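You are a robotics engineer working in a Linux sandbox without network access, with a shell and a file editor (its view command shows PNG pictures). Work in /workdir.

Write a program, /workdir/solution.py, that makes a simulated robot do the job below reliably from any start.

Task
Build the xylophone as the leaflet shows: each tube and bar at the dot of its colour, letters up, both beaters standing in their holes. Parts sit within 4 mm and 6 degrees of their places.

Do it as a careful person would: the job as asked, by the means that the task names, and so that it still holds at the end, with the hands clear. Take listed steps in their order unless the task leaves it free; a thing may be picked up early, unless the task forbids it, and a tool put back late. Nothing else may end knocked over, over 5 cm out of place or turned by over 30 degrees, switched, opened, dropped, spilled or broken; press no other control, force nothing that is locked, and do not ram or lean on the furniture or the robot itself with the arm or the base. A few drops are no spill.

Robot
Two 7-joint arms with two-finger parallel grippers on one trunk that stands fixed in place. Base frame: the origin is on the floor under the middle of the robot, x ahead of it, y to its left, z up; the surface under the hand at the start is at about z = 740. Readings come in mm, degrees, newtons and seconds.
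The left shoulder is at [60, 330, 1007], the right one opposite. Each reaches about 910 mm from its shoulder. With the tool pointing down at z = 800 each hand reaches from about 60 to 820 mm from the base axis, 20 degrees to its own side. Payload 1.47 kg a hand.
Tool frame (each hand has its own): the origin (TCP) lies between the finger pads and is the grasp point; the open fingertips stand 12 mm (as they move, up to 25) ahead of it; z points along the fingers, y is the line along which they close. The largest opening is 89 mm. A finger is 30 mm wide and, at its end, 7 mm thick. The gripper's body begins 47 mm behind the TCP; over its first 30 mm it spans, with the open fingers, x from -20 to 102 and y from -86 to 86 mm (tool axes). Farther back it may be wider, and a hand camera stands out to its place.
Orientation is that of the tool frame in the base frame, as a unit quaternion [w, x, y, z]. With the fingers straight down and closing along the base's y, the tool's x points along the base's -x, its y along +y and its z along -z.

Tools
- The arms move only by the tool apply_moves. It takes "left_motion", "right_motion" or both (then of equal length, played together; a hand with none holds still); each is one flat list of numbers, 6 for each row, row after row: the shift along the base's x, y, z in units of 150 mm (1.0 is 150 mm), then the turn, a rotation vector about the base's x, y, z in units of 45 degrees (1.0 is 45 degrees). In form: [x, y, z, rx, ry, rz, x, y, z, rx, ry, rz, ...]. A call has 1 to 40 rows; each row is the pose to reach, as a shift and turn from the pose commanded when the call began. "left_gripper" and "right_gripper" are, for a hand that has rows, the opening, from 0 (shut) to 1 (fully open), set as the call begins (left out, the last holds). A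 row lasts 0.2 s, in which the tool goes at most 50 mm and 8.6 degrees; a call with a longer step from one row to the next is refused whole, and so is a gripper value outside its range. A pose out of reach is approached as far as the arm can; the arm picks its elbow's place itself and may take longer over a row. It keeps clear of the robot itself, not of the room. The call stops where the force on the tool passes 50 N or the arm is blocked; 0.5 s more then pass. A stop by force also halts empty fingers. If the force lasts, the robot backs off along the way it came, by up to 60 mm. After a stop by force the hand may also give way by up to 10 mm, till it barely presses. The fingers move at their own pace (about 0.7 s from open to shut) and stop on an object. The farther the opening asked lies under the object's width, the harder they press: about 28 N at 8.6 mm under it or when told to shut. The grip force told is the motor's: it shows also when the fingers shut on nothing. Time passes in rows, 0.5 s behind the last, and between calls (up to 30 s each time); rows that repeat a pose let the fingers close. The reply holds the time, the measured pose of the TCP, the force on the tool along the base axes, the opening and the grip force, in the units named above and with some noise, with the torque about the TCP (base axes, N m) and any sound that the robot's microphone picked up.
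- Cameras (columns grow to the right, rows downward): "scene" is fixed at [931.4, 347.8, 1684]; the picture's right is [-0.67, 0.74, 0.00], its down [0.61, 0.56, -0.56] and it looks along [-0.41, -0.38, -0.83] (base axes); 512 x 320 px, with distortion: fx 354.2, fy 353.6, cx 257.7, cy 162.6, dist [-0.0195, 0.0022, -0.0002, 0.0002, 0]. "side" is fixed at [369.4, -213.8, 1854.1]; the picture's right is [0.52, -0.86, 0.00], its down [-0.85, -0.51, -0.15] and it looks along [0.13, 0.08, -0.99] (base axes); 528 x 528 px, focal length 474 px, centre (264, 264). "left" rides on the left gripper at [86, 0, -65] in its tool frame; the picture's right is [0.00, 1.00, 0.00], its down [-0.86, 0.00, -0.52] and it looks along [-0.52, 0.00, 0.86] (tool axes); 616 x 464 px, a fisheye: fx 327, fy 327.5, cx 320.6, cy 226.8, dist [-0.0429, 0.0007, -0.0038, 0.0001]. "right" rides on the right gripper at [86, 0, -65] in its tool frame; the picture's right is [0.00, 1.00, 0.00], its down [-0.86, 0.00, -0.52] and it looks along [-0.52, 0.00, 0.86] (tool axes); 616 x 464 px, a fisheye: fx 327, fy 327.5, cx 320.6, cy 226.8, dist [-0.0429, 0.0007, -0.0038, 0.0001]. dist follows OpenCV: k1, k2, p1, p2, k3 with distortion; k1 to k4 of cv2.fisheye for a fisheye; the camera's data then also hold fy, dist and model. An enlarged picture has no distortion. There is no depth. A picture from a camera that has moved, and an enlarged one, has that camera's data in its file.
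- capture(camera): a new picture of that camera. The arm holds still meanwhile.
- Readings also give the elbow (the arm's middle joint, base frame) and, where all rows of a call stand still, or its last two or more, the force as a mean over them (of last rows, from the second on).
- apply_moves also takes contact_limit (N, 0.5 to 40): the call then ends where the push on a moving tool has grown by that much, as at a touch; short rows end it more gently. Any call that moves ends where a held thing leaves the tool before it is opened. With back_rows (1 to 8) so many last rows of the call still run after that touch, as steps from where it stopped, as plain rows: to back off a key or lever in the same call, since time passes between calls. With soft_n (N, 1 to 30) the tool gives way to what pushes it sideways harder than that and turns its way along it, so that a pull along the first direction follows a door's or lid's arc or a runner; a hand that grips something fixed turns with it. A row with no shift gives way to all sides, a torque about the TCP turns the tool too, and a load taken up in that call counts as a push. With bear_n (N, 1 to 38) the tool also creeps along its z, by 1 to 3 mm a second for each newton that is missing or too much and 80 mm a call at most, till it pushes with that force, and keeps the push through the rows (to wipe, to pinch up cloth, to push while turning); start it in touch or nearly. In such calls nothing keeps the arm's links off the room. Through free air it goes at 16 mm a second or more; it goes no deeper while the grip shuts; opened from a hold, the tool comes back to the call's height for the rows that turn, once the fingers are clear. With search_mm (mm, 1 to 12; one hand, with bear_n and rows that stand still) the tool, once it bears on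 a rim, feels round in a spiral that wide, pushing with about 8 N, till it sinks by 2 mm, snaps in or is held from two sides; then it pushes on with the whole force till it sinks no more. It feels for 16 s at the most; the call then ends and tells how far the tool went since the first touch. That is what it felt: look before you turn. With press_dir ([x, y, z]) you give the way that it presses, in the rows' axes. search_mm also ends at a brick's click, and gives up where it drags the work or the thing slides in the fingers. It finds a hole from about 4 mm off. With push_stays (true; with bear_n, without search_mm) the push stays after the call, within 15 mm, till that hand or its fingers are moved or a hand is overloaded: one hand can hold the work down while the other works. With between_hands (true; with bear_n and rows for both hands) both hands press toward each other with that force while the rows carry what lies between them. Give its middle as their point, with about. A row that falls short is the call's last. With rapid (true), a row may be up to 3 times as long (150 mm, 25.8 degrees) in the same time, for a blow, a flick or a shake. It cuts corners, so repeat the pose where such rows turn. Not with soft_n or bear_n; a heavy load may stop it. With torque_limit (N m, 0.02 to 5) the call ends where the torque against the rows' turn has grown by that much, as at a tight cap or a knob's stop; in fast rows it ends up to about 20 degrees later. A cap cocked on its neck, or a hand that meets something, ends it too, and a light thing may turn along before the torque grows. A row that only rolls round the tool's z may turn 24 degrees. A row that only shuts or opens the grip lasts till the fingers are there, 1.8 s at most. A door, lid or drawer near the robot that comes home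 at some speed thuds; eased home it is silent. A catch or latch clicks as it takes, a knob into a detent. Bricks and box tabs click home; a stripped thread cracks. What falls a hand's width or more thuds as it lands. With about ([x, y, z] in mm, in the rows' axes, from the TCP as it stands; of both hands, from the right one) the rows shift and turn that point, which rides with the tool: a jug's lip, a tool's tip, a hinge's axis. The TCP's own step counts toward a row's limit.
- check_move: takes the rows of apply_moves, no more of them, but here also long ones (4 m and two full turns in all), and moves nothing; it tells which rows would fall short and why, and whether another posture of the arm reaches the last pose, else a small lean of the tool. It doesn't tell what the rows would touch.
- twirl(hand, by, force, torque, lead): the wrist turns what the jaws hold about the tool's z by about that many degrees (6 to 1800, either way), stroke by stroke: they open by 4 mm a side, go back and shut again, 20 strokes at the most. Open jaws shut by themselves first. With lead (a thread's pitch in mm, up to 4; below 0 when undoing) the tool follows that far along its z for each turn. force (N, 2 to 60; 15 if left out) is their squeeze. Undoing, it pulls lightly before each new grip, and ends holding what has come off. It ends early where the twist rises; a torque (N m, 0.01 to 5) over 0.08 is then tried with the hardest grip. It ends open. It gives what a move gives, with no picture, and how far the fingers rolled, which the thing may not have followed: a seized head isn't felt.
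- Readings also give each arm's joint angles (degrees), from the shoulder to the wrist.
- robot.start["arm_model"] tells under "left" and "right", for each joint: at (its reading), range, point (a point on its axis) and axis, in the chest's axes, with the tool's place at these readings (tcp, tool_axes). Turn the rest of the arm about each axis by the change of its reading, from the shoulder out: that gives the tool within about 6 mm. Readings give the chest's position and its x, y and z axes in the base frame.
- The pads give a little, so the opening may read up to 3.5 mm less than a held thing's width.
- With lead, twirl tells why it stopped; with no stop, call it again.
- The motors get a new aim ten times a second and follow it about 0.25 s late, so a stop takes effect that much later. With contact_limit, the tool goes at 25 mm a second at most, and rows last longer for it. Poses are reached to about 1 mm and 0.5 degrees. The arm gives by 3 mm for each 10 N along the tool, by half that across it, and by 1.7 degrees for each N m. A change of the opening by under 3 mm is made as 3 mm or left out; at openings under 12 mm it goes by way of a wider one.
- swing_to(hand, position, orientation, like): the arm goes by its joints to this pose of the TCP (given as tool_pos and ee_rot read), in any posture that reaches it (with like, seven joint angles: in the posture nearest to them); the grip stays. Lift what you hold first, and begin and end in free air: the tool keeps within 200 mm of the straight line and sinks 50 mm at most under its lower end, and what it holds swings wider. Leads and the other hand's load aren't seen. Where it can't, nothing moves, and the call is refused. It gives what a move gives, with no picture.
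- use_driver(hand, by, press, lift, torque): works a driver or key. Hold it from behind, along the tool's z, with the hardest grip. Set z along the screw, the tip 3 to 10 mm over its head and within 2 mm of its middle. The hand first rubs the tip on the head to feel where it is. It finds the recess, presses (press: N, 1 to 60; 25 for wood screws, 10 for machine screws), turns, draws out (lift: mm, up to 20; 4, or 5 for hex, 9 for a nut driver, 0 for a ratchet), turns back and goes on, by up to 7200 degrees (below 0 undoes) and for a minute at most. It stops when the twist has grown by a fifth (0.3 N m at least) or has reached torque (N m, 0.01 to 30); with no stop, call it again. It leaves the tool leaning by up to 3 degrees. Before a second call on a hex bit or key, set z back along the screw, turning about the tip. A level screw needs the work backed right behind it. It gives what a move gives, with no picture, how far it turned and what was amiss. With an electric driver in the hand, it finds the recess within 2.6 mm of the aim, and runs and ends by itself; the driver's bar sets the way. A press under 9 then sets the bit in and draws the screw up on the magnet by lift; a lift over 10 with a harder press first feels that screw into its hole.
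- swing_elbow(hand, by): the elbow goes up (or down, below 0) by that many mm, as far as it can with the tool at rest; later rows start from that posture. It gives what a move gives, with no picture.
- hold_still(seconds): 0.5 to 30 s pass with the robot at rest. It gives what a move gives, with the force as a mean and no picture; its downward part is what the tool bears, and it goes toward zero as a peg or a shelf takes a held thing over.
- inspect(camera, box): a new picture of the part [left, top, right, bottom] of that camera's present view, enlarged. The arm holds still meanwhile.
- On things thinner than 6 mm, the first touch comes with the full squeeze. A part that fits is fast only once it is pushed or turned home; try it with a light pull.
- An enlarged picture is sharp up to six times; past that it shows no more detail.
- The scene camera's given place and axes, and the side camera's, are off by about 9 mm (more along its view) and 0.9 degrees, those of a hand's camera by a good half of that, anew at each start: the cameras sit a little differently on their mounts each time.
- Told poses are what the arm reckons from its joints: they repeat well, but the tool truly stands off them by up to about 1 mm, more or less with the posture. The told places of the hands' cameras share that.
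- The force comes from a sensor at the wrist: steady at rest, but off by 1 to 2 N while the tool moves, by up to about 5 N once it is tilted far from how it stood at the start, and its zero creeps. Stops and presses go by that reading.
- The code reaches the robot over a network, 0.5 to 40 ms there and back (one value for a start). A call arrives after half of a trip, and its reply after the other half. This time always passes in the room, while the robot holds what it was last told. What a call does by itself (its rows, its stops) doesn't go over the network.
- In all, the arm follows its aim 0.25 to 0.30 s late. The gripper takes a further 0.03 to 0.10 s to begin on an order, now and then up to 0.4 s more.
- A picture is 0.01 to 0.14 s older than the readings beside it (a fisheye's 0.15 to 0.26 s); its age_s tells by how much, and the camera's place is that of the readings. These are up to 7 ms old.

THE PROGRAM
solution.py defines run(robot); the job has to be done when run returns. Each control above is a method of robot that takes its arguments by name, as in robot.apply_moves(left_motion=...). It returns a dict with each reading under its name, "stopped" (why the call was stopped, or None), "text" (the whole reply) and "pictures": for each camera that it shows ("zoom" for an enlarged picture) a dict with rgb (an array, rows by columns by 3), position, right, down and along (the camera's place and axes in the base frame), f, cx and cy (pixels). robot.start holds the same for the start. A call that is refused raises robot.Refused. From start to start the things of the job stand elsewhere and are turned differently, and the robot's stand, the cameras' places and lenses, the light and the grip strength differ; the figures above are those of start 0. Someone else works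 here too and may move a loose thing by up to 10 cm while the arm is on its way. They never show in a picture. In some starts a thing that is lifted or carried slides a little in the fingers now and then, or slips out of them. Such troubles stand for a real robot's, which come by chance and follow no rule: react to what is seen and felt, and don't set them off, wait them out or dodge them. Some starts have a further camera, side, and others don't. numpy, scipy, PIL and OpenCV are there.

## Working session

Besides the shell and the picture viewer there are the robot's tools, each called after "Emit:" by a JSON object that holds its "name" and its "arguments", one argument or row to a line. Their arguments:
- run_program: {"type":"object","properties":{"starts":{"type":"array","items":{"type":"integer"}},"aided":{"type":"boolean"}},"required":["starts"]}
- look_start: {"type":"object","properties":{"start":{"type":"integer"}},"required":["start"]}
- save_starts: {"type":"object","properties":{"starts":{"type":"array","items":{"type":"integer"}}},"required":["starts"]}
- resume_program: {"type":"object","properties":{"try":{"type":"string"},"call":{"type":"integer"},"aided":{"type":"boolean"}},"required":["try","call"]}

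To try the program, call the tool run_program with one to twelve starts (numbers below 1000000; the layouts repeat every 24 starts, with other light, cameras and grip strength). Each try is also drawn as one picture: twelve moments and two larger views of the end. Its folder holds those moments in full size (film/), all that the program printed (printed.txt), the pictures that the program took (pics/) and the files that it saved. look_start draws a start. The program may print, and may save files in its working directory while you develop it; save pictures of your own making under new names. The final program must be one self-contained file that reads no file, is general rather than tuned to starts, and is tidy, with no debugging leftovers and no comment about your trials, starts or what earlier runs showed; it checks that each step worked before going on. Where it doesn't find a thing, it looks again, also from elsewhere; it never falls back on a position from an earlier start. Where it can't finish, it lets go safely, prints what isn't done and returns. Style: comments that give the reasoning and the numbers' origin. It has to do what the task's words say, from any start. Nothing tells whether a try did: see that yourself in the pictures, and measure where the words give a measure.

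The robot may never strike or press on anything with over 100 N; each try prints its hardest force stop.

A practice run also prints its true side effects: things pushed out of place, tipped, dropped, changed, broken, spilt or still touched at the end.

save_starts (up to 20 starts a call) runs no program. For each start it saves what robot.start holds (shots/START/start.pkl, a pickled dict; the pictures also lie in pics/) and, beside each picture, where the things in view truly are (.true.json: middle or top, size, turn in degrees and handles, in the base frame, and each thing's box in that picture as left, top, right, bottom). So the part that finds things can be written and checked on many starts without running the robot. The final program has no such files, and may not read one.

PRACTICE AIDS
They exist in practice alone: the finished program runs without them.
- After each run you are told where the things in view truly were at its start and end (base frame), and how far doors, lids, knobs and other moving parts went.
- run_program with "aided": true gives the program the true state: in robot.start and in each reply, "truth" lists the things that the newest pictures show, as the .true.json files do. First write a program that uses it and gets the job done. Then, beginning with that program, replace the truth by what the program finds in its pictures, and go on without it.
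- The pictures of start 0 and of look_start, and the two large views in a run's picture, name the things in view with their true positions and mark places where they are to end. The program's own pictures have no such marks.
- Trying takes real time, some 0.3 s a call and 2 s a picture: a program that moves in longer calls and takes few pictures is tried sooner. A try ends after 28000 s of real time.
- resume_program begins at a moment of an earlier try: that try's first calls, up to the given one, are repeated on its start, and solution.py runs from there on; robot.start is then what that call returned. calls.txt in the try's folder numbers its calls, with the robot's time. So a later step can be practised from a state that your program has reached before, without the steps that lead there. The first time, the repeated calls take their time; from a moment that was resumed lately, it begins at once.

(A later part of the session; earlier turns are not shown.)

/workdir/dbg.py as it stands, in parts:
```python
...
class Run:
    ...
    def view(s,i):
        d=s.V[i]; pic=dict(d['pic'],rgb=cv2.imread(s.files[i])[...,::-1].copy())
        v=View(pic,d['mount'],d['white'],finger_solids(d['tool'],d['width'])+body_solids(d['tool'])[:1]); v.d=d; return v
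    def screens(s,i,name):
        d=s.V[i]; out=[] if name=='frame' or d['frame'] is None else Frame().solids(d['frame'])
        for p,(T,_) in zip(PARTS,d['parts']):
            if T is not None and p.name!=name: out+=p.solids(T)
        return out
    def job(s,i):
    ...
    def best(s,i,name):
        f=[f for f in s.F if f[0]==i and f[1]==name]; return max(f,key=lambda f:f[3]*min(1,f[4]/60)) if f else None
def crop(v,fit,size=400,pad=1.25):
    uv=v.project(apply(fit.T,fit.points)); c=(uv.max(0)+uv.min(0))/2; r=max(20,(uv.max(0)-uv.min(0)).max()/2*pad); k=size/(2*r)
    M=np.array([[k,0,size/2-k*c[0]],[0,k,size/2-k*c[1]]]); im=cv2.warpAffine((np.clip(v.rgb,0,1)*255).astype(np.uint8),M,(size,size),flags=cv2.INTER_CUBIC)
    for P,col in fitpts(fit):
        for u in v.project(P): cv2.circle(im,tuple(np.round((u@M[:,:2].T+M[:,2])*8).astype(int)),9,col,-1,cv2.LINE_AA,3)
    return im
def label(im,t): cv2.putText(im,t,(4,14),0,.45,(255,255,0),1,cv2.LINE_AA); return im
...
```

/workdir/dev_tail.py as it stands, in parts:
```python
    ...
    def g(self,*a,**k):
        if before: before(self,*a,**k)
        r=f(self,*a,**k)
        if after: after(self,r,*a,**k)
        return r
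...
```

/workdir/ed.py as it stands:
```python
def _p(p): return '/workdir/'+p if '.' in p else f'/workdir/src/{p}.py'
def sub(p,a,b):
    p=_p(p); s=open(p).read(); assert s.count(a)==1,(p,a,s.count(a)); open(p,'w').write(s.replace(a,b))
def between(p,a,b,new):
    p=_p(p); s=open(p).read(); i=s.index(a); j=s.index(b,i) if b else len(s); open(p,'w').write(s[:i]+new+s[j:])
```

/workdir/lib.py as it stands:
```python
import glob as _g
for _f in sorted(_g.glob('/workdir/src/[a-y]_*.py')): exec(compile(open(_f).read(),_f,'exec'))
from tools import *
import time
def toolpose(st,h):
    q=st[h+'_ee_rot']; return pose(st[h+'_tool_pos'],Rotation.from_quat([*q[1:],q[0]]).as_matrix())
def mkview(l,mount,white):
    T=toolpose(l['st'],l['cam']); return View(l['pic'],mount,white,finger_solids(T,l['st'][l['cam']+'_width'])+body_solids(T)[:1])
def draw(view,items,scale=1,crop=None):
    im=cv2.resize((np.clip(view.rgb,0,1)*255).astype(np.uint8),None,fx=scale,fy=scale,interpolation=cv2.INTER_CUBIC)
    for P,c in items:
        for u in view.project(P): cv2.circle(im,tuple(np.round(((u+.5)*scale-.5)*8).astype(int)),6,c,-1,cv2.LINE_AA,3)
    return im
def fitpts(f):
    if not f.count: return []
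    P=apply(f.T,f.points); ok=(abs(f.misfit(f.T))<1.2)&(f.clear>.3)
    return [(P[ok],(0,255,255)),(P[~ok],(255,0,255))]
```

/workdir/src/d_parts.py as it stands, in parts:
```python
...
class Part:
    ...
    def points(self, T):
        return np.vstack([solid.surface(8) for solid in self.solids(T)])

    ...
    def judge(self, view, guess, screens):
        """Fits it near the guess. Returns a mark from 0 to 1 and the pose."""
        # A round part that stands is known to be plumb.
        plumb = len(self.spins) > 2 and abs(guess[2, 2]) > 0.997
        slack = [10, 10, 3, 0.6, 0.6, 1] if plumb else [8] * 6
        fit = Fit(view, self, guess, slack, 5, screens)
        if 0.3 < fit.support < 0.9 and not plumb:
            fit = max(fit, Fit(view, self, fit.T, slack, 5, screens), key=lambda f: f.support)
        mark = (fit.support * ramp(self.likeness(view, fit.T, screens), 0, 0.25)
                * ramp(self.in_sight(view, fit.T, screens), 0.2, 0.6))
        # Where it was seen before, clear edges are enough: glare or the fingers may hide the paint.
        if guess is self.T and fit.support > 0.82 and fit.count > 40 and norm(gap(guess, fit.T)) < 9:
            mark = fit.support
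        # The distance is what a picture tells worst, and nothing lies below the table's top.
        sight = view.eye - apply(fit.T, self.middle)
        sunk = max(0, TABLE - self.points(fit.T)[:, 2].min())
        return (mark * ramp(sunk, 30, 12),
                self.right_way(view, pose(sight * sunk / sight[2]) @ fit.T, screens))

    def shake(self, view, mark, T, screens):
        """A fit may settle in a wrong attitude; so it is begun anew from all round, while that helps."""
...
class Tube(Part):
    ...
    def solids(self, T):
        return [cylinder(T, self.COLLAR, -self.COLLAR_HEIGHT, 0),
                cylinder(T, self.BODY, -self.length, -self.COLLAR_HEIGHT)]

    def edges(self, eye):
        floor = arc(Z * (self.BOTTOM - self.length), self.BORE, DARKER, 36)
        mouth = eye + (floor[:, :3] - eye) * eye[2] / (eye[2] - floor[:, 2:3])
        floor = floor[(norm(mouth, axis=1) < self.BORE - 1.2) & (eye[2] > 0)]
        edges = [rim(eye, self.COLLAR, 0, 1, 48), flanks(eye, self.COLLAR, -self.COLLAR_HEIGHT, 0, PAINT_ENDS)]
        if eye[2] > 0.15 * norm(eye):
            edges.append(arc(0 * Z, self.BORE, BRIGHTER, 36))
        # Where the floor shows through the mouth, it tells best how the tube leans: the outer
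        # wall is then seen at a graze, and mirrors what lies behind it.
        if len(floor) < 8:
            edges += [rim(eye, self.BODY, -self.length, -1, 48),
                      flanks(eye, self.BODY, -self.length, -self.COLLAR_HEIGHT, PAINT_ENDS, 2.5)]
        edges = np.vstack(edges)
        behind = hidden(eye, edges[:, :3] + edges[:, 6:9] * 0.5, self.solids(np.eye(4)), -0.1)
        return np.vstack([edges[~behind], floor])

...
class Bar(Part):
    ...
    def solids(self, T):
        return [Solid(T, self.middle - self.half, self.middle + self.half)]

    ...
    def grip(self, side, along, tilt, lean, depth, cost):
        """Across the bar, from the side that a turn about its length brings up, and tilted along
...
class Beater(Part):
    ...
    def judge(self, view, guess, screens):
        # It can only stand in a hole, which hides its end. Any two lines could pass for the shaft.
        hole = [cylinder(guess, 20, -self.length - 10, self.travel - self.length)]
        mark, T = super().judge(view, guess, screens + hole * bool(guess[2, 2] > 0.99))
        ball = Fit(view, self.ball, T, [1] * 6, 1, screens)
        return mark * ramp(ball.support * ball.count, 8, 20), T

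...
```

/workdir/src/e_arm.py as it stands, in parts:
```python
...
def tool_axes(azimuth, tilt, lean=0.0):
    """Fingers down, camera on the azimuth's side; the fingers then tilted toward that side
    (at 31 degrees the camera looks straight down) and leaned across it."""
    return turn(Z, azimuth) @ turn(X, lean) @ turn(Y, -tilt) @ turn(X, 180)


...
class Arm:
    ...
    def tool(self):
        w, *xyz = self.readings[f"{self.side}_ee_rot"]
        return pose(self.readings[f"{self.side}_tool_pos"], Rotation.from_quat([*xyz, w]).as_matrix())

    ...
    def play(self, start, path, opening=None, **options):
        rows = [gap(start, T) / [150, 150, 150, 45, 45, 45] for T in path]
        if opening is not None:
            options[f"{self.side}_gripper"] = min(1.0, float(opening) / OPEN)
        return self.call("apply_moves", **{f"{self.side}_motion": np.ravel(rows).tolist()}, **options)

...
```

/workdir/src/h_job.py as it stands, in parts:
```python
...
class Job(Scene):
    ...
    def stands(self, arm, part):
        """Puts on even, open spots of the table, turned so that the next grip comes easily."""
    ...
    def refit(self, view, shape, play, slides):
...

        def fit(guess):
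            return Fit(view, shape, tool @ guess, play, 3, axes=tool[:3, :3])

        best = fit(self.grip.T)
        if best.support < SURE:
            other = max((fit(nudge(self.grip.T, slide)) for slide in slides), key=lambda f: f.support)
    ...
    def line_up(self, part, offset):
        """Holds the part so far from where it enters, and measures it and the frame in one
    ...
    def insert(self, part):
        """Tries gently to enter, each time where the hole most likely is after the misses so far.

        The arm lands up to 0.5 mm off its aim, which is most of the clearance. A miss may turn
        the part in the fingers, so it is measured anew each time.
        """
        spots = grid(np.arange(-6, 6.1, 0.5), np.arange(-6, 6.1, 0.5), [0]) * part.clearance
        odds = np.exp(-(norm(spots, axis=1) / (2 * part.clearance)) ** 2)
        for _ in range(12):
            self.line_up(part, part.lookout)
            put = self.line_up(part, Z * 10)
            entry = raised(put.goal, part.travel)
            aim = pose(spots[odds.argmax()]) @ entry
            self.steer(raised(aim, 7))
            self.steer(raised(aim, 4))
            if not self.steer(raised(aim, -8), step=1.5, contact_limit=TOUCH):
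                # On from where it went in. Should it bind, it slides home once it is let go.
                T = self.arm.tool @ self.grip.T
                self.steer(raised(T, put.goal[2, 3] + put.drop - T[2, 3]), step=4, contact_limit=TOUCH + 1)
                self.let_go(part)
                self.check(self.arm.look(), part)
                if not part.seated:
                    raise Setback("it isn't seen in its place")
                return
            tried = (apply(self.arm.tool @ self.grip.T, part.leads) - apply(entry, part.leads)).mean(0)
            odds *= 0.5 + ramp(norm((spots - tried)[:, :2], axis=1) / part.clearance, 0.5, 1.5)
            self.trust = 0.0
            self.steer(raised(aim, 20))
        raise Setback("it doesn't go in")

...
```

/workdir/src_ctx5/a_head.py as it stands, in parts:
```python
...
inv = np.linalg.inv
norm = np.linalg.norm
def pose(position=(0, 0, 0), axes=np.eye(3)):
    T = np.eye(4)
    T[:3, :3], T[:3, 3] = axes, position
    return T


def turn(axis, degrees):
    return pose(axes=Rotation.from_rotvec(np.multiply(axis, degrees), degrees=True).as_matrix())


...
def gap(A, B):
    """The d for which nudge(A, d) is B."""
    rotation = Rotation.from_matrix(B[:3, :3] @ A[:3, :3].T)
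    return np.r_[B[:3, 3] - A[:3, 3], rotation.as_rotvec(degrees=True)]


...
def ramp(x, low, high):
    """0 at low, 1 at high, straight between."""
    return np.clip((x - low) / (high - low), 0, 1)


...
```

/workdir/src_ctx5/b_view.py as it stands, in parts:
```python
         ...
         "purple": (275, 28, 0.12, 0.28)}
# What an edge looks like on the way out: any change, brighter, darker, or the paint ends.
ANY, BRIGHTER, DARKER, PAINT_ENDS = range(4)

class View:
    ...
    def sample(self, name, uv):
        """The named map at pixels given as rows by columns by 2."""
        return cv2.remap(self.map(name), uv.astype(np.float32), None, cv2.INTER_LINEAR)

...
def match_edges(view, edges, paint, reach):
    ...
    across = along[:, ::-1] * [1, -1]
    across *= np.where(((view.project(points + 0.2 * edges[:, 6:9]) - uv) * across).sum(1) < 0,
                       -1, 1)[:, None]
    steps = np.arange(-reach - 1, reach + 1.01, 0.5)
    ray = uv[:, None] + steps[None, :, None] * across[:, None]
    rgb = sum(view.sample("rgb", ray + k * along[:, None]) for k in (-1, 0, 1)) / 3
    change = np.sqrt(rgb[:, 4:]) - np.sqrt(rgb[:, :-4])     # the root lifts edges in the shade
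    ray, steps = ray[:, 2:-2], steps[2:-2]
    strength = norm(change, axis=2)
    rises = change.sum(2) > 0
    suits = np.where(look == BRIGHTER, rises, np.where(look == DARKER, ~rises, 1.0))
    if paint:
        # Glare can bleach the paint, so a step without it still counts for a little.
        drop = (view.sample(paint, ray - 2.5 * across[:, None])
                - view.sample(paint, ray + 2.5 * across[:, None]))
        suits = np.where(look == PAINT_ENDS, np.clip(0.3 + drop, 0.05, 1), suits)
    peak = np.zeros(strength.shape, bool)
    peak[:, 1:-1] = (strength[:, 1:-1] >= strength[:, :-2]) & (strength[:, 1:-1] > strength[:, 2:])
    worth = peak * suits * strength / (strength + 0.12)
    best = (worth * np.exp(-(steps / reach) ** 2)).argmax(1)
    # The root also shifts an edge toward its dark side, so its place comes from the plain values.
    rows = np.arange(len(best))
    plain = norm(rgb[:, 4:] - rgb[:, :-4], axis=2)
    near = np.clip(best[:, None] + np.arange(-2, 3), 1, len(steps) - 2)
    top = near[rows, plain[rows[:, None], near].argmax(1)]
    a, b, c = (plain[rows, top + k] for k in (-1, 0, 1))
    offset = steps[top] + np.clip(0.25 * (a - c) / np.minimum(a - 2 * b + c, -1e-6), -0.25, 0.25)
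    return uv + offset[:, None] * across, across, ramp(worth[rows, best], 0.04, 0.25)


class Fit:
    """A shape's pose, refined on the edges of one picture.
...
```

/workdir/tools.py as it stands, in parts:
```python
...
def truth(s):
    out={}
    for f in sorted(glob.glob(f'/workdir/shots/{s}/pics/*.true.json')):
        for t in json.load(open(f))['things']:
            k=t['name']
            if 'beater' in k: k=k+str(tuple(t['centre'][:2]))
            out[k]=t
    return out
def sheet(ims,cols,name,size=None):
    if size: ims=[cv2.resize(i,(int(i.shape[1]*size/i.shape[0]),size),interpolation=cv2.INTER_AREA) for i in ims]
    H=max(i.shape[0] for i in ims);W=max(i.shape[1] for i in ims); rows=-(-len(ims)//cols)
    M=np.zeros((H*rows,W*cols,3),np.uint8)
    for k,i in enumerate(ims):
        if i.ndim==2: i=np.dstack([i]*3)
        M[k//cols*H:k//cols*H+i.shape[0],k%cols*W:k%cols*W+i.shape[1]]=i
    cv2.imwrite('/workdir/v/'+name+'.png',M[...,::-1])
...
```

```bash
cd /workdir; awk '/#355 /{f=1} /#372 /{f=0} f' runs/017_start59/log.txt | cut -c1-200; awk '/INSTALL red tube/{f=1} /SETBACK #168/{f=0} f' runs/017_start37/log.txt | grep "contact_limit': 5\|^ frame" | cut -c1-135 | sed "s/{'contact_limit': 5}//"
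```

```text
  #355 l swing n0  [527.1, 241.3, 1024.2] F [-0.3, -0.2, 0.7] w 88.5 q [-17, 16, 17, 89, 21, 95, -154] t 659.1 
  #356 l apply n6 {'left_gripper': 0.55} [525.4, 240.6, 834.8] F [-0.7, -0.2, 0.8] w 49.6 q [-15, 27, 17, 106, 19, 70, -162] t 660.9 
  #357 VIEW 78
 close v78 0.97 [528 223 756] 
  #358 l apply n4  [534.1, 226.3, 837.4] F [-0.3, -0.2, 0.6] w 49.6 q [-7, 31, 14, 97, 9, 76, -146] t 662.6 
  #359 VIEW 79
 close v79 0.98 [529 221 757] 
 PICK 3.8 l az-149 tilt29 lean-0 open 48 direct
  #360 l apply n14 {'contact_limit': 6, 'left_gripper': 0.54} [535.8, 223.4, 781.5] F [-0.2, -0.1, 2.7] w 46.8 q [-7, 36, 14, 99, 9, 68, -148] t 666.4 stopped in row 14 (left hand): the force on the t
SETBACK #360 the fingers met something on the way down
  #361 l apply n3 {'left_gripper': 0.59} [535.6, 223.4, 780.5] F [-0.6, 0.3, 1.7] w 52.9 q [-7, 36, 14, 99, 9, 68, -148] t 667.5 
  #362 l apply n3  [535.1, 224.0, 841.4] F [-0.5, 0.3, 0.8] w 52.9 q [-8, 30, 16, 98, 10, 75, -147] t 668.7 
  #363 l apply n6  [535.2, 224.1, 1013.3] F [-0.5, -0.2, 1.0] w 52.9 q [-10, 22, 17, 81, 11, 99, -141] t 670.6 
  #364 l swing n0  [623.0, 65.0, 1018.1] F [-0.5, 0.0, 1.0] w 52.9 q [-25, 13, 53, 110, -20, 31, 14] t 674.3 
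  #365 l apply n2 {'left_gripper': 1.0} [623.6, 66.3, 1018.3] F [-0.5, 0.2, 1.1] w 88.8 q [-25, 13, 53, 110, -19, 31, 13] t 675.3 
  #366 VIEW 80
 frame True 0.95 183 [-0.12 0.04 0.02 0 0 -0.45]
  #367 l swing n0  [521.7, 217.5, 1013.9] F [-0.5, -0.3, 1.0] w 88.8 q [31, -14, -8, 131, -39, 47, 77] t 677.8 
  #368 l apply n6 {'left_gripper': 0.54} [522.1, 217.1, 836.6] F [-0.6, -0.2, 1.2] w 47.6 q [26, 6, -8, 139, -64, 25, 107] t 679.5 
  #369 VIEW 81
 spot v81 purple bar 0.99 [594 235 756] 
 close v81 0.99 [594 235 756] 
  #370 l apply n7  [589.8, 226.8, 837.5] F [-0.5, -0.3, 1.2] w 47.6 q [23, 16, -7, 126, -54, 27, 91] t 682.2 
  #371 VIEW 82
 close v82 0.99 [596 235 756] 
 PICK 5.0 l az29 tilt30 lean-1 open 48 direct
 frame True 0.96 162 [-0.22 0.27 -0.12 0 0.02 0.07]
 frame True 0.94 126 [-0.2 -0.01 0.18 -0.01 -0.01 -0.09]
  #75 l apply n9  [809.2, 27.9, 935.2] F [1.3, 0.5, 0.5] w 32.9 q [16, 52, 11, 57, -20, 38, 18] t 157.4 stopped in 
 frame True 0.98 169 [0.51 0.15 0.13 0.01 0 0.04]
 frame True 0.94 108 [-0.59 -0.03 -0.66 0 0.02 0.03]
 frame True 0.94 129 [0.42 1.06 0.71 0 -0.03 -0.34]
  #85 l apply n10  [809.0, 28.5, 935.0] F [1.3, 0.4, 1.4] w 32.9 q [16, 52, 11, 58, -19, 38, 18] t 168.3 stopped in
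 frame True 0.99 170 [0.14 -1.12 -0.04 0.01 0.01 0.28]
 frame True 0.95 128 [-0.47 -0.29 -0.2 -0.01 0.01 -0.02]
  #93 l apply n9  [808.5, 28.2, 935.0] F [1.6, 0.5, 0.4] w 32.9 q [16, 52, 11, 58, -19, 38, 17] t 177.2 stopped in 
 frame True 0.96 170 [0.35 0.02 0.08 0.01 0 0.05]
 frame True 0.92 127 [-0.38 0.09 -0.01 0 0 -0.03]
  #101 l apply n10  [808.4, 28.1, 935.2] F [1.4, 0.3, 0.6] w 32.9 q [17, 52, 10, 56, -18, 40, 17] t 186.0 stopped i
 frame True 0.96 172 [0.27 0.11 -0.01 0 0 0.04]
 frame True 0.93 125 [-0.06 -0.12 0.06 0 0 -0.04]
  #109 l apply n9  [807.8, 28.1, 935.0] F [1.2, 0.3, 0.7] w 32.9 q [17, 51, 10, 58, -18, 38, 18] t 195.0 stopped in
 frame True 0.98 169 [0.12 0.29 -0.02 0 0.01 0.02]
 frame True 0.96 121 [-0.58 -0.53 0.32 -0.01 -0.03 -0.1]
  #117 l apply n9  [807.9, 28.5, 934.8] F [1.4, 0.3, 0.5] w 32.9 q [17, 51, 9, 59, -18, 37, 17] t 204.1 stopped in 
 frame True 0.99 160 [0.6 0.39 -0.16 0.01 0.02 0.1]
 frame True 0.95 128 [-0.16 0.04 -0.21 0 0.01 -0.03]
  #125 l apply n10  [807.4, 28.6, 934.5] F [1.6, 0.5, 0.6] w 32.9 q [17, 51, 9, 60, -17, 36, 17] t 213.0 stopped in
 frame True 0.98 165 [0.14 0 0.09 0 0 0.03]
 frame True 0.94 113 [-0.23 -0.09 -0.12 -0.01 0 0.06]
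  #133 l apply n9  [806.9, 26.1, 934.7] F [1.3, 0.1, 0.8] w 32.9 q [24, 52, 0, 57, -21, 40, 37] t 221.8 stopped in 
 frame True 1.0 112 [0.55 0.47 0.21 0 0 -0.09]
 frame True 0.96 114 [-0.32 -0.59 -0.44 0 0.02 -0.07]
  #141 l apply n10  [807.0, 25.6, 934.7] F [1.0, -0.3, 0.6] w 32.9 q [24, 53, 0, 54, -19, 42, 36] t 230.8 stopped i
 frame True 1.0 122 [0.07 -0.08 0.48 -0.01 -0.02 0.08]
 frame True 0.94 131 [-0.33 0.23 -0.07 0 0 0]
 frame True 0.96 114 [0 0.22 -0.31 0 0.02 0.02]
  #151 l apply n9  [807.0, 27.1, 934.6] F [1.1, 0.0, 1.0] w 32.9 q [25, 53, 0, 54, -18, 42, 36] t 241.5 stopped in 
 frame True 0.98 127 [0.38 -0.34 0.26 0 0 -0.03]
 frame True 0.94 113 [-0.42 0.02 -0.12 0 0 0.03]
  #159 l apply n9  [806.3, 27.0, 934.8] F [1.2, 0.1, 0.8] w 32.9 q [25, 52, -1, 56, -19, 40, 36] t 250.3 stopped in
 frame True 1.0 124 [0.36 -0.02 0.13 0 0 0.02]
 frame True 0.95 114 [-0.2 0.28 0.06 -0.01 -0.01 0]
  #167 l apply n9  [807.6, 24.6, 934.7] F [1.8, 0.1, 1.0] w 32.9 q [25, 53, -1, 53, -18, 42, 36] t 258.9 stopped in
```

```bash
cd /workdir; awk '/#70 /{f=1} /#87 /{f=0} f' runs/017_start37/log.txt | cut -c1-150;  awk '/#186 /{f=1} /INSTALL orange tube/{f=0} f' runs/017_start37/log.txt | grep -v VIEW | grep "contact_l\|peck\|let go\|gripper" | cut -c1-150; OMP_NUM_THREADS=1 python3 dbg.py 017_start59 79: 80: 81: 017_start37 18: 30: 53:
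```

```text
  #70 VIEW 17
 grip v17 0.96/81 [0.2 0.3 -0.4 0.1 0.4 0] 
 frame True 0.96 162 [-0.22 0.27 -0.12 0 0.02 0.07]
  #71 l apply n6  [809.1, 28.5, 945.0] F [0.8, 0.7, -0.5] w 32.9 q [16, 52, 12, 56, -20, 40, 18] t 153.2 
  #72 VIEW 18
 grip v18 0.95/81 [-0.1 0.1 -0.3 0.1 -0.2 0.1] 
 frame True 0.94 126 [-0.2 -0.01 0.18 -0.01 -0.01 -0.09]
  #73 l apply n2  [808.5, 27.9, 942.1] F [1.1, 0.6, -0.4] w 32.9 q [16, 51, 12, 58, -20, 39, 18] t 154.4 
  #74 l apply n2  [808.4, 27.3, 938.5] F [0.9, 0.4, -0.4] w 32.9 q [16, 52, 12, 57, -20, 40, 18] t 155.3 
  #75 l apply n9 {'contact_limit': 5} [809.2, 27.9, 935.2] F [1.3, 0.5, 0.5] w 32.9 q [16, 52, 11, 57, -20, 38, 18] t 157.4 stopped in row 7 (left han
 peck MISS az-15 tilt33 lean0
  #76 l apply n2  [808.2, 27.9, 954.7] F [1.0, 0.6, -0.6] w 32.9 q [16, 51, 12, 56, -19, 41, 17] t 158.5 
  #77 l apply n4  [807.9, 28.0, 984.6] F [1.0, 0.8, -0.4] w 32.9 q [16, 50, 12, 52, -18, 45, 16] t 159.9 
  #78 VIEW 19
 grip v19 0.96/84 [0.5 -0.4 0.5 0 -0.9 0] 
 frame True 0.98 169 [0.51 0.15 0.13 0.01 0 0.04]
  #79 l apply n6  [808.6, 25.5, 945.5] F [1.1, 0.4, -1.2] w 32.9 q [23, 54, 3, 51, -23, 45, 36] t 162.0 
  #80 VIEW 20
 grip v20 0.96/81 [0.1 0.2 -0.6 0 1.4 0] 
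 frame True 0.94 108 [-0.59 -0.03 -0.66 0 0.02 0.03]
  #81 l apply n5  [808.5, 28.8, 944.1] F [1.1, 0.5, -0.7] w 32.9 q [16, 52, 11, 56, -19, 40, 17] t 163.9 
  #82 VIEW 21
 grip v21 0.95/81 [-0.2 0.1 0 -0.1 -0.4 -0.1] 
 frame True 0.94 129 [0.42 1.06 0.71 0 -0.03 -0.34]
  #83 l apply n2  [808.8, 28.8, 941.3] F [1.1, 0.1, -0.6] w 32.9 q [16, 52, 11, 57, -19, 40, 17] t 165.1 
  #84 l apply n2  [808.3, 29.2, 939.4] F [0.8, 0.3, -0.2] w 32.9 q [15, 51, 12, 58, -19, 38, 17] t 166.1 
  #85 l apply n10 {'contact_limit': 5} [809.0, 28.5, 935.0] F [1.3, 0.4, 1.4] w 32.9 q [16, 52, 11, 58, -19, 38, 18] t 168.3 stopped in row 9 (left ha
 peck MISS az-15 tilt33 lean0
  #86 l apply n2  [807.9, 28.7, 955.1] F [0.7, 0.7, -0.2] w 32.9 q [16, 51, 12, 56, -19, 41, 16] t 169.3 
  #186 l apply n14 {'contact_limit': 6, 'left_gripper': 0.55} [455.0, 342.7, 839.2] F [0.4, 0.2, 0.7] w 48.8 q [-11, -2, -1, 146, 49, 40, -130] t 312.
  #187 l apply n3 {'left_gripper': 0.0} [454.3, 343.2, 839.4] F [0.4, -0.1, 0.9] w 33.7 q [-11, -2, -1, 147, 49, 40, -130] t 314.1 
  #196 l apply n9 {'contact_limit': 5} [809.5, 29.4, 936.7] F [1.1, 0.6, 1.0] w 33.3 q [21, 50, -1, 61, 9, 34, -15] t 330.7 stopped in row 9 (left han
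 peck MISS az-30 tilt35 lean-0
  #206 l apply n10 {'contact_limit': 5} [808.9, 27.1, 936.8] F [1.1, -0.3, 0.7] w 32.9 q [28, 51, -10, 59, 3, 35, 7] t 342.4 stopped in row 10 (left h
 peck MISS az-15 tilt34 lean-1
  #214 l apply n10 {'contact_limit': 5} [808.5, 28.8, 928.9] F [1.3, 1.0, -0.5] w 32.9 q [22, 53, -1, 56, 6, 39, -12] t 351.6 
 peck in az-30 tilt31 lean-2
  #215 l apply n17 {'contact_limit': 6} [808.5, 28.9, 868.7] F [0.8, 0.3, -0.4] w 32.9 q [21, 56, 0, 59, 6, 32, -13] t 355.6 
  #216 l apply n3 {'left_gripper': 0.45} [808.5, 28.8, 868.8] F [1.1, 0.4, 0.3] w 40.0 q [22, 56, -1, 59, 6, 32, -12] t 357.0 
 let go [815 26 855] tilt 0
```

View /workdir/v/a.png

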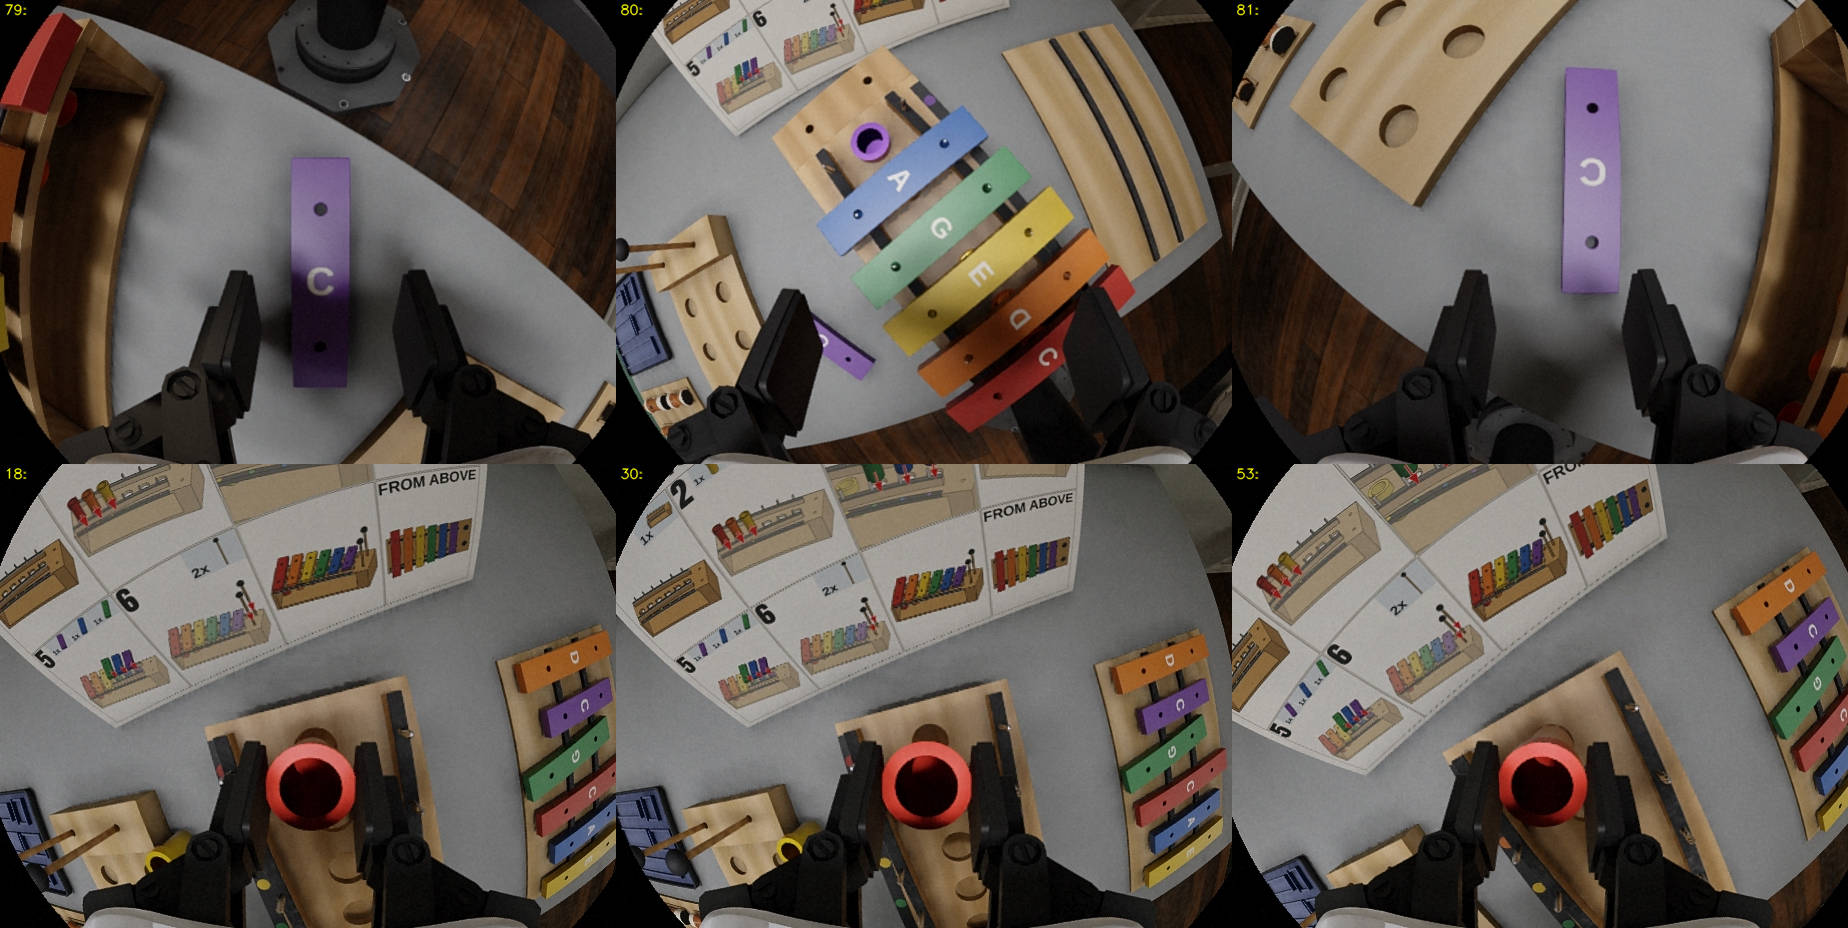

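```bash
cd /workdir; cat > t20.py <<'EOF'
from dbg import *
ims=[]
for run,ids,name in (('017_start37',(16,17,18,30,42,46,47,53),'red tube'),):
    r=Run(run)
    for i in ids:
        v=r.view(i); b=r.best(i,name); f=Fit(v,BY[name],b[2],[.01]*6,1,r.screens(i,name))
        held=inv(v.d['tool'])@f.T
        print(i,round(f.support,2),f.count,'lean in room',np.round(np.degrees(f.T[:2,2]),1),'axis in tool',np.round(np.degrees(np.arctan2(held[0,2],-held[2,2])),1),np.round(np.degrees(held[1,2]),1))
        v.rgb=v.rgb**0.45; ims.append(label(crop(v,f,400,1.4),str(i)))
sheet(ims,4,'a')
for s in range(24):
    t=truth(s); print(s,[q['tilt'] for k,q in t.items() if 'resonator' in k or 'beater' in k],end='; ')
EOF
OMP_NUM_THREADS=1 python3 t20.py
```

```text
16 0.93 103 lean in room [-2.2 -1.8] axis in tool 33.0 0.1
17 0.96 81 lean in room [-0.6  0. ] axis in tool 32.6 0.1
18 0.96 83 lean in room [ 0.4 -0.1] axis in tool 32.8 0.2
30 0.92 85 lean in room [-0.  -0.2] axis in tool 33.1 0.5
42 0.9 83 lean in room [-0.6  0.2] axis in tool 33.6 -0.2
46 0.96 106 lean in room [-5.4 -5. ] axis in tool 31.7 -1.4
47 0.9 84 lean in room [ 0.7 -0.5] axis in tool 33.7 -0.2
53 0.84 115 lean in room [-0.1  0. ] axis in tool 31.1 -1.9
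0 [0, 0, 0, 0, 0, 0, 2, 0]; 1 [0, 0, 0, 0, 0, 0, 0, 0]; 2 [0, 0, 0, 0, 0, 0, 0, 0]; 3 [0, 0, 0, 0, 0, 0, 0, 0]; 4 [0, 0, 0, 0, 0, 0, 2, 0]; 5 [0, 0, 0, 0, 0, 0, 2, 0]; 6 [0, 0, 0, 0, 0, 0, 2, 0]; 7 [0, 0, 0, 0, 0, 0, 2, 0]; 8 [0, 0, 0, 0, 0, 0, 0, 0]; 9 [0, 0, 0, 0, 0, 0, 0, 0]; 10 [0, 0, 0, 0, 0, 0, 2, 0]; 11 [0, 0, 0, 0, 0, 0, 0, 0]; 12 [0, 0, 0, 0, 0, 0, 2, 0]; 13 [0, 0, 0, 0, 0, 0, 2, 0]; 14 [0, 0, 0, 0, 0, 0, 2, 0]; 15 [0, 0, 0, 0, 0, 0, 2, 0]; 16 [0, 0, 0, 0, 0, 0, 2, 0]; 17 [0, 0, 0, 0, 0, 0, 0, 0]; 18 [0, 0, 0, 0, 0, 0, 0, 0]; 19 [0, 0, 0, 0, 0, 0, 0, 0]; 20 [0, 0, 0, 0, 0, 0, 2, 0]; 21 [0, 0, 0, 0, 0, 0, 2, 0]; 22 [0, 0, 0, 0, 0, 0, 2, 0]; 23 [0, 0, 0, 0, 0, 0, 0, 0]; 
```

View /workdir/v/a.png

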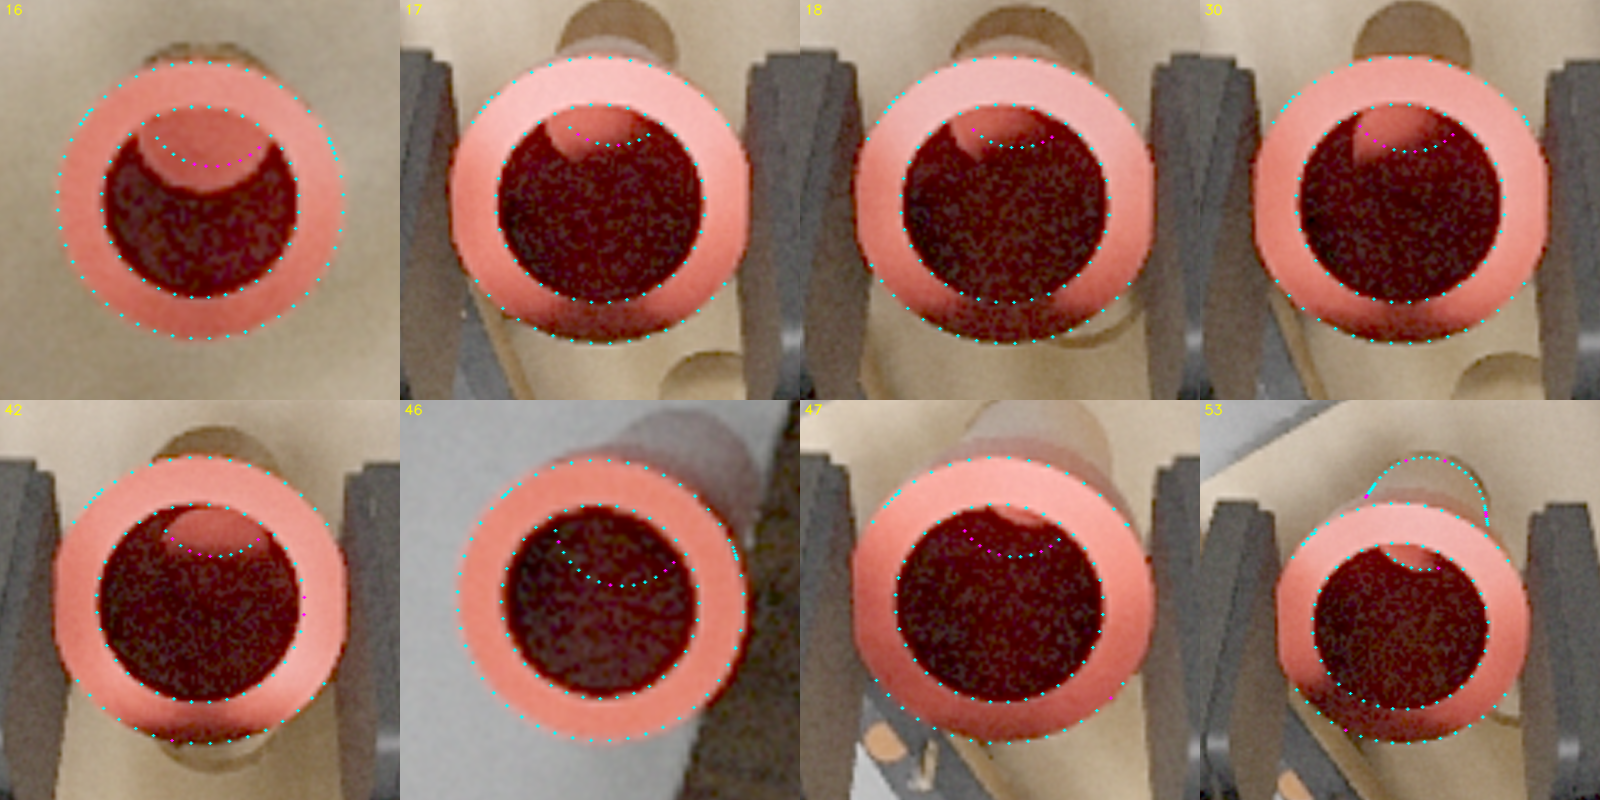

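```bash
cd /workdir; cat > p2.py <<'EOF'
from ed import *
between('d_parts','''        # A round part that stands is known to be plumb.''','''        mark = (fit.support * ramp(self.likeness''','''        def stands(T, lean):
            return len(self.spins) > 2 and abs(T[2, 2]) > np.cos(np.radians(lean))

        def plumb_fit(T):
            plumb = pose(T[:3, 3]) @ turn(X, 0 if T[2, 2] > 0 else 180)
            return Fit(view, self, plumb, [10, 10, 3, 0.3, 0.3, 1], 5, screens)

        # A picture hardly tells how a round part leans, but one that stands is nearly always plumb.
        if stands(guess, 4):
            fit = plumb_fit(guess)
        else:
            fit = Fit(view, self, guess, [8] * 6, 5, screens)
            if 0.3 < fit.support < 0.9:
                fit = max(fit, Fit(view, self, fit.T, [8] * 6, 5, screens), key=lambda f: f.support)
            if stands(fit.T, 16) and (plumb := plumb_fit(fit.T)).support > fit.support - 0.15:
                fit = plumb
''')
sub('d_parts','''norm(gap(guess, fit.T)) < 9:''','''norm(gap(guess, fit.T)[:3]) < 6:''')
EOF
python3 p2.py; cat > t21.py <<'EOF'
from dbg import *
import sys
r=Run('017_start37'); name='red tube'; p=BY[name]
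for i0,ids in ((16,(17,18,19,20,21,22)),(46,(47,48,49))):
    v=r.view(i0); J=r.job(i0); p=J.tubes[0]; m,T=p.shake(v,*p.judge(v,p.T,J.solids(p)),J.solids(p)); print(i0,round(m,2),T[:3,3].round(1),np.degrees(T[:2,2]).round(1))
    old=r.best(i0,name)[2]; g=r.V[ids[0]]['grip'][0]; tool=old@inv(g); g=inv(tool)@T
    # pads set the lean across them to zero
    a=np.degrees(np.arctan2(g[0,2],-g[2,2])); print('  true axis',round(a,1)); g=pose(r.V[ids[0]]['grip'][0][:3,3])@inv(tool_axes(0,a))
    for i in ids:
        v=r.view(i); tool=v.d['tool']; f=Fit(v,p,tool@g,p.play,3,axes=tool[:3,:3]); g=held=inv(tool)@f.T
        print('  ',i,round(f.support,2),f.count,np.round(np.degrees(np.arctan2(held[0,2],-held[2,2])),1),np.round(np.degrees(held[1,2]),1))
EOF
OMP_NUM_THREADS=1 python3 t21.py
```

```text
16 1.0 [695. 326. 831.] [0.1 0.1]
  true axis 35.2
   17 0.92 90 36.4 0.3
   18 0.93 92 37.7 0.4
   19 0.91 94 39.1 0.1
   20 0.91 94 38.7 0.2
   21 0.96 92 38.2 0.2
   22 0.96 92 38.0 0.2
46 0.91 [458.1 336.8 826. ] [-0.1  0.1]
  true axis 40.1
   47 0.77 100 41.2 0.8
   48 0.78 96 40.5 0.6
   49 0.91 95 39.8 0.1
```

```bash
cd /workdir; cat > t22.py <<'EOF'
from dbg import *
import re,sys
def lean(g): return np.degrees(np.arctan2(g[0,2],-g[2,2]))
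def cases(run):
    L=open(f'runs/{run}/log.txt').read().split('\n'); name=None; out=[]
    for k,l in enumerate(L):
        if l.startswith('INSTALL'): name=' '.join(l.split()[1:3]); first=True
        if l.startswith(' PICK') and 'tube' in name and first:
            first=False; pv=int([x for x in L[:k] if 'VIEW' in x][-1].split()[-1]); ids=[]; miss=0
            for m in L[k+1:]:
                if m.startswith(' grip'): ids.append(int(m.split()[1][1:]))
                if m.startswith((' peck','SETBACK','INSTALL')): miss='MISS' in m; break
            if ids: out.append((name,pv,ids,miss))
    return out
if __name__=='__main__':
  for run in sorted(os.path.basename(d) for d in glob.glob('runs/01[67]_*')):
    r=Run(run); row=[]
    for name,pv,ids,miss in cases(run):
        p=BY[name]; old=r.V[pv+1]['grip'][0]; T=r.job(pv+1); 
        b=[f for f in r.F if f[0]==pv and f[1]==name]; b=max(b,key=lambda f:f[3])[2]
        tool=b@inv(old); true=np.degrees(np.arctan2(tool[2,0],-tool[2,2]))
        g=pose(old[:3,3])@inv(tool_axes(0,true)); res=[]
        for i in ids[:2]:
            v=r.view(i); tool=v.d['tool']; f=Fit(v,p,tool@g,p.play,3,axes=tool[:3,:3]); g=inv(tool)@f.T; res.append(lean(g)-true)
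        fl=f.points[:,2]<-p.length+3; fl&=norm(f.points[:,:2],axis=1)<12
        # plain step across the floor's edge
        st=norm(v.sample('rgb',(f.found-1.5*f.across)[None])-v.sample('rgb',(f.found+1.5*f.across)[None]),axis=2)[0][fl]
        row.append(f"{res[-1]:+.1f}{'M' if miss else ''}({fl.sum()}:{np.median(st) if fl.any() else 0:.2f})")
    print(run,' '.join(row),flush=True)
EOF
OMP_NUM_THREADS=1 python3 t22.py
```

```text
016_start24 +0.1(24:0.47) +0.6(12:0.59) -0.0(14:0.63) +0.2(15:0.58) +0.3(15:0.53) +0.6(24:0.70)
016_start25 -0.1(12:0.33) +0.3M(13:0.31) +0.3(14:0.70) +1.4(16:0.60) +0.8(16:0.55) +0.1(16:0.54)
016_start30 -0.3(14:0.35) +0.5(16:0.67) +0.1(16:0.45) -0.2(17:0.53) -0.1(17:0.53)
016_start34 -0.1M(6:0.37) +0.5(8:0.40) +0.9(10:0.41) +0.7(12:0.35) +0.7(13:0.38) +0.9(14:0.53)
016_start35 -0.3(14:0.32) +0.5(15:0.67) +0.0(15:0.67) +0.3(17:0.56) +0.5(17:0.52) +0.1(18:0.53)
016_start39 +0.0(34:0.36) -0.1(34:0.46) +0.3(17:0.59) +0.8(17:0.49) +0.4(17:0.60) +0.2(18:0.64)
016_start45 -0.5(11:0.28) +0.4(13:0.43) +0.1(15:0.44) +0.7(15:0.36) +3.8(0:0.00)
016_start47 +0.4(23:0.63) +0.9(13:0.63) +1.0(15:0.45) +0.9(15:0.57) +2.1M(11:0.48)
017_start26 -1.7(8:0.43) +0.1(11:0.76) -1.9(12:0.93) -3.5(11:0.45) +0.6(14:0.55) +1.4(15:0.58)
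017_start36 -0.1(14:0.51) +0.3(14:0.68) -0.1(16:0.86) +0.5(16:0.67) +1.2(18:0.59) +0.9(0:0.00)
017_start37 +2.7M(16:0.01) +0.3(11:0.67) +0.6(21:0.80) -0.1(14:0.61) +0.6(23:0.70)
017_start38 +0.1(36:0.41) -0.5(14:0.54) +0.4(0:0.00) -0.4(0:0.00) +0.4(18:0.72) -0.2(11:0.01)
017_start43 -0.3(10:0.53) +0.4M(10:0.21) -1.1(0:0.00) +0.3(0:0.00) +3.4(15:0.84) +0.8(16:0.64)
017_start59 -1.0M(13:0.15) +0.0(13:0.67) +0.4(15:0.77) -1.4M(15:0.01) +3.3(20:0.62) +0.3(17:0.62)
```

```bash
cd /workdir; cat > p3.py <<'EOF'
from ed import *
sub('b_view','''# What an edge looks like on the way out: any change, brighter, darker, or the paint ends.
ANY, BRIGHTER, DARKER, PAINT_ENDS = range(4)''','''# What an edge looks like on the way out: any change, brighter, much darker, or the paint ends.
ANY, BRIGHTER, STARK, PAINT_ENDS = range(4)''')
sub('b_view','''    strength = norm(change, axis=2)
    rises = change.sum(2) > 0
    suits = np.where(look == BRIGHTER, rises, np.where(look == DARKER, ~rises, 1.0))
''','''    strength, plain = norm(change, axis=2), norm(rgb[:, 4:] - rgb[:, :-4], axis=2)
    rises = change.sum(2) > 0
    suits = np.where(look == BRIGHTER, rises, np.where(look == STARK, ~rises * ramp(plain, 0.07, 0.16), 1))
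''')
sub('b_view','''    plain = norm(rgb[:, 4:] - rgb[:, :-4], axis=2)
    near =''','''    near =''')
sub('d_parts','self.BORE, DARKER, 36)','self.BORE, STARK, 36)')
sub('h_job','''        def fit(guess):
            return Fit(view, shape, tool @ guess, play, 3, axes=tool[:3, :3])

        best = fit(self.grip.T)
''','''        def fit(guess, slack=play):
            return Fit(view, shape, tool @ guess, slack, 3, axes=tool[:3, :3])

        # Without clear signs, as with a tube's floor in the shade, it is taken not to have turned.
        best, unturned = fit(self.grip.T), fit(self.grip.T, [*play[:3], 0.25, 0.25, 0.25])
        if unturned.support > best.support - 0.02:
            best = unturned
''')
sub('h_job','''        odds = np.exp(-(norm(spots, axis=1) / (2 * part.clearance)) ** 2)
        for _ in range(12):
            self.line_up(part, part.lookout)
            put = self.line_up(part, Z * 10)
''','''        odds = None
        for _ in range(12):
            self.line_up(part, part.lookout)
            put = self.line_up(part, Z * 10)
            if odds is None:    # if it has turned between the pads unseen, it is far off along them
                off, across = norm(spots, axis=1) / part.clearance, spots @ self.arm.tool[:3, 1] / part.clearance
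                odds = np.exp(-(off / 2) ** 2) + 0.4 * np.exp(-(off / 6) ** 2 - across ** 2)
''')
EOF
python3 p3.py; sed -i 's/f=Fit(v,p,tool@g,p.play,3,axes=tool\[:3,:3\]); g=inv(tool)@f.T/f=Fit(v,p,tool@g,p.play,3,axes=tool[:3,:3]); u=Fit(v,p,tool@g,[3,1,3,.25,.25,.25],3,axes=tool[:3,:3]); f=u if u.support>f.support-.02 else f; g=inv(tool)@f.T/; s/:{np.median(st) if fl.any() else 0:.2f})/:{np.median(st) if fl.any() else 0:.2f} s{f.support:.2f})/' t22.py; OMP_NUM_THREADS=1 python3 t22.py
```

```text
016_start24 +0.1(24:0.47 s0.93) +0.6(12:0.59 s0.79) -0.0(14:0.63 s0.94) +0.2(15:0.58 s0.95) +0.2(15:0.52 s0.97) +0.2(23:0.70 s0.88)
016_start25 -0.0(12:0.32 s0.91) +0.5M(14:0.12 s0.69) +0.3(14:0.70 s0.99) +1.4(16:0.60 s0.93) +0.2(16:0.55 s0.99) +0.1(16:0.53 s0.96)
016_start30 -0.2(14:0.35 s1.00) +0.3(15:0.67 s1.00) +0.1(16:0.45 s0.98) -0.1(17:0.52 s1.00) -0.1(17:0.53 s0.95)
016_start34 -0.1M(6:0.36 s0.85) +0.2(8:0.39 s0.94) +0.9(10:0.41 s0.99) +0.7(12:0.35 s0.94) +0.6(13:0.38 s0.98) +0.9(14:0.52 s0.92)
016_start35 -0.1(14:0.31 s0.94) +0.5(15:0.67 s0.80) -0.0(15:0.66 s0.88) +0.2(17:0.56 s0.90) +0.3(17:0.52 s0.98) +0.1(18:0.52 s0.95)
016_start39 -0.1(35:0.36 s0.94) +0.1(36:0.47 s0.86) +0.2(17:0.59 s0.99) +0.8(17:0.49 s0.92) +0.2(17:0.60 s0.93) +0.2(18:0.64 s0.92)
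016_start45 -0.2(11:0.28 s0.99) +0.4(13:0.43 s0.97) +0.0(15:0.44 s0.99) +0.2(15:0.36 s0.93) -0.0(0:0.00 s0.18)
016_start47 +0.4(23:0.63 s0.91) +0.9(13:0.63 s0.83) +1.0(15:0.45 s0.97) +0.9(15:0.56 s1.00) +2.0M(11:0.48 s1.00)
017_start26 -1.8(8:0.41 s0.96) +0.1(11:0.76 s0.95) -1.9(12:0.93 s0.96) -3.6(11:0.46 s0.95) +0.6(14:0.55 s0.98) +1.4(15:0.59 s0.97)
017_start36 -0.1(14:0.52 s1.00) +0.1(14:0.68 s0.91) -0.2(16:0.87 s0.97) +0.3(16:0.68 s0.97) +1.3(18:0.58 s0.99) +1.1(0:0.00 s0.83)
017_start37 +0.0M(13:0.02 s0.85) +0.2(11:0.67 s0.90) +0.3(21:0.80 s0.92) -0.1(15:0.60 s0.98) +0.3(23:0.70 s0.93)
017_start38 +0.1(36:0.42 s0.80) -0.5(14:0.54 s0.93) +0.2(0:0.00 s0.88) -0.4(0:0.00 s0.73) +0.2(18:0.72 s0.96) +0.0(11:0.01 s0.80)
017_start43 -0.1(10:0.56 s0.96) +0.1M(10:0.21 s0.84) -1.0(0:0.00 s0.89) +0.2(0:0.00 s0.87) +3.4(15:0.84 s0.95) +0.8(16:0.64 s0.98)
017_start59 -0.1M(15:0.05 s0.84) -0.0(13:0.68 s0.86) +0.3(14:0.77 s0.84) -5.9M(12:0.01 s0.69) +3.1(19:0.62 s0.98) +0.2(17:0.63 s1.00)
```

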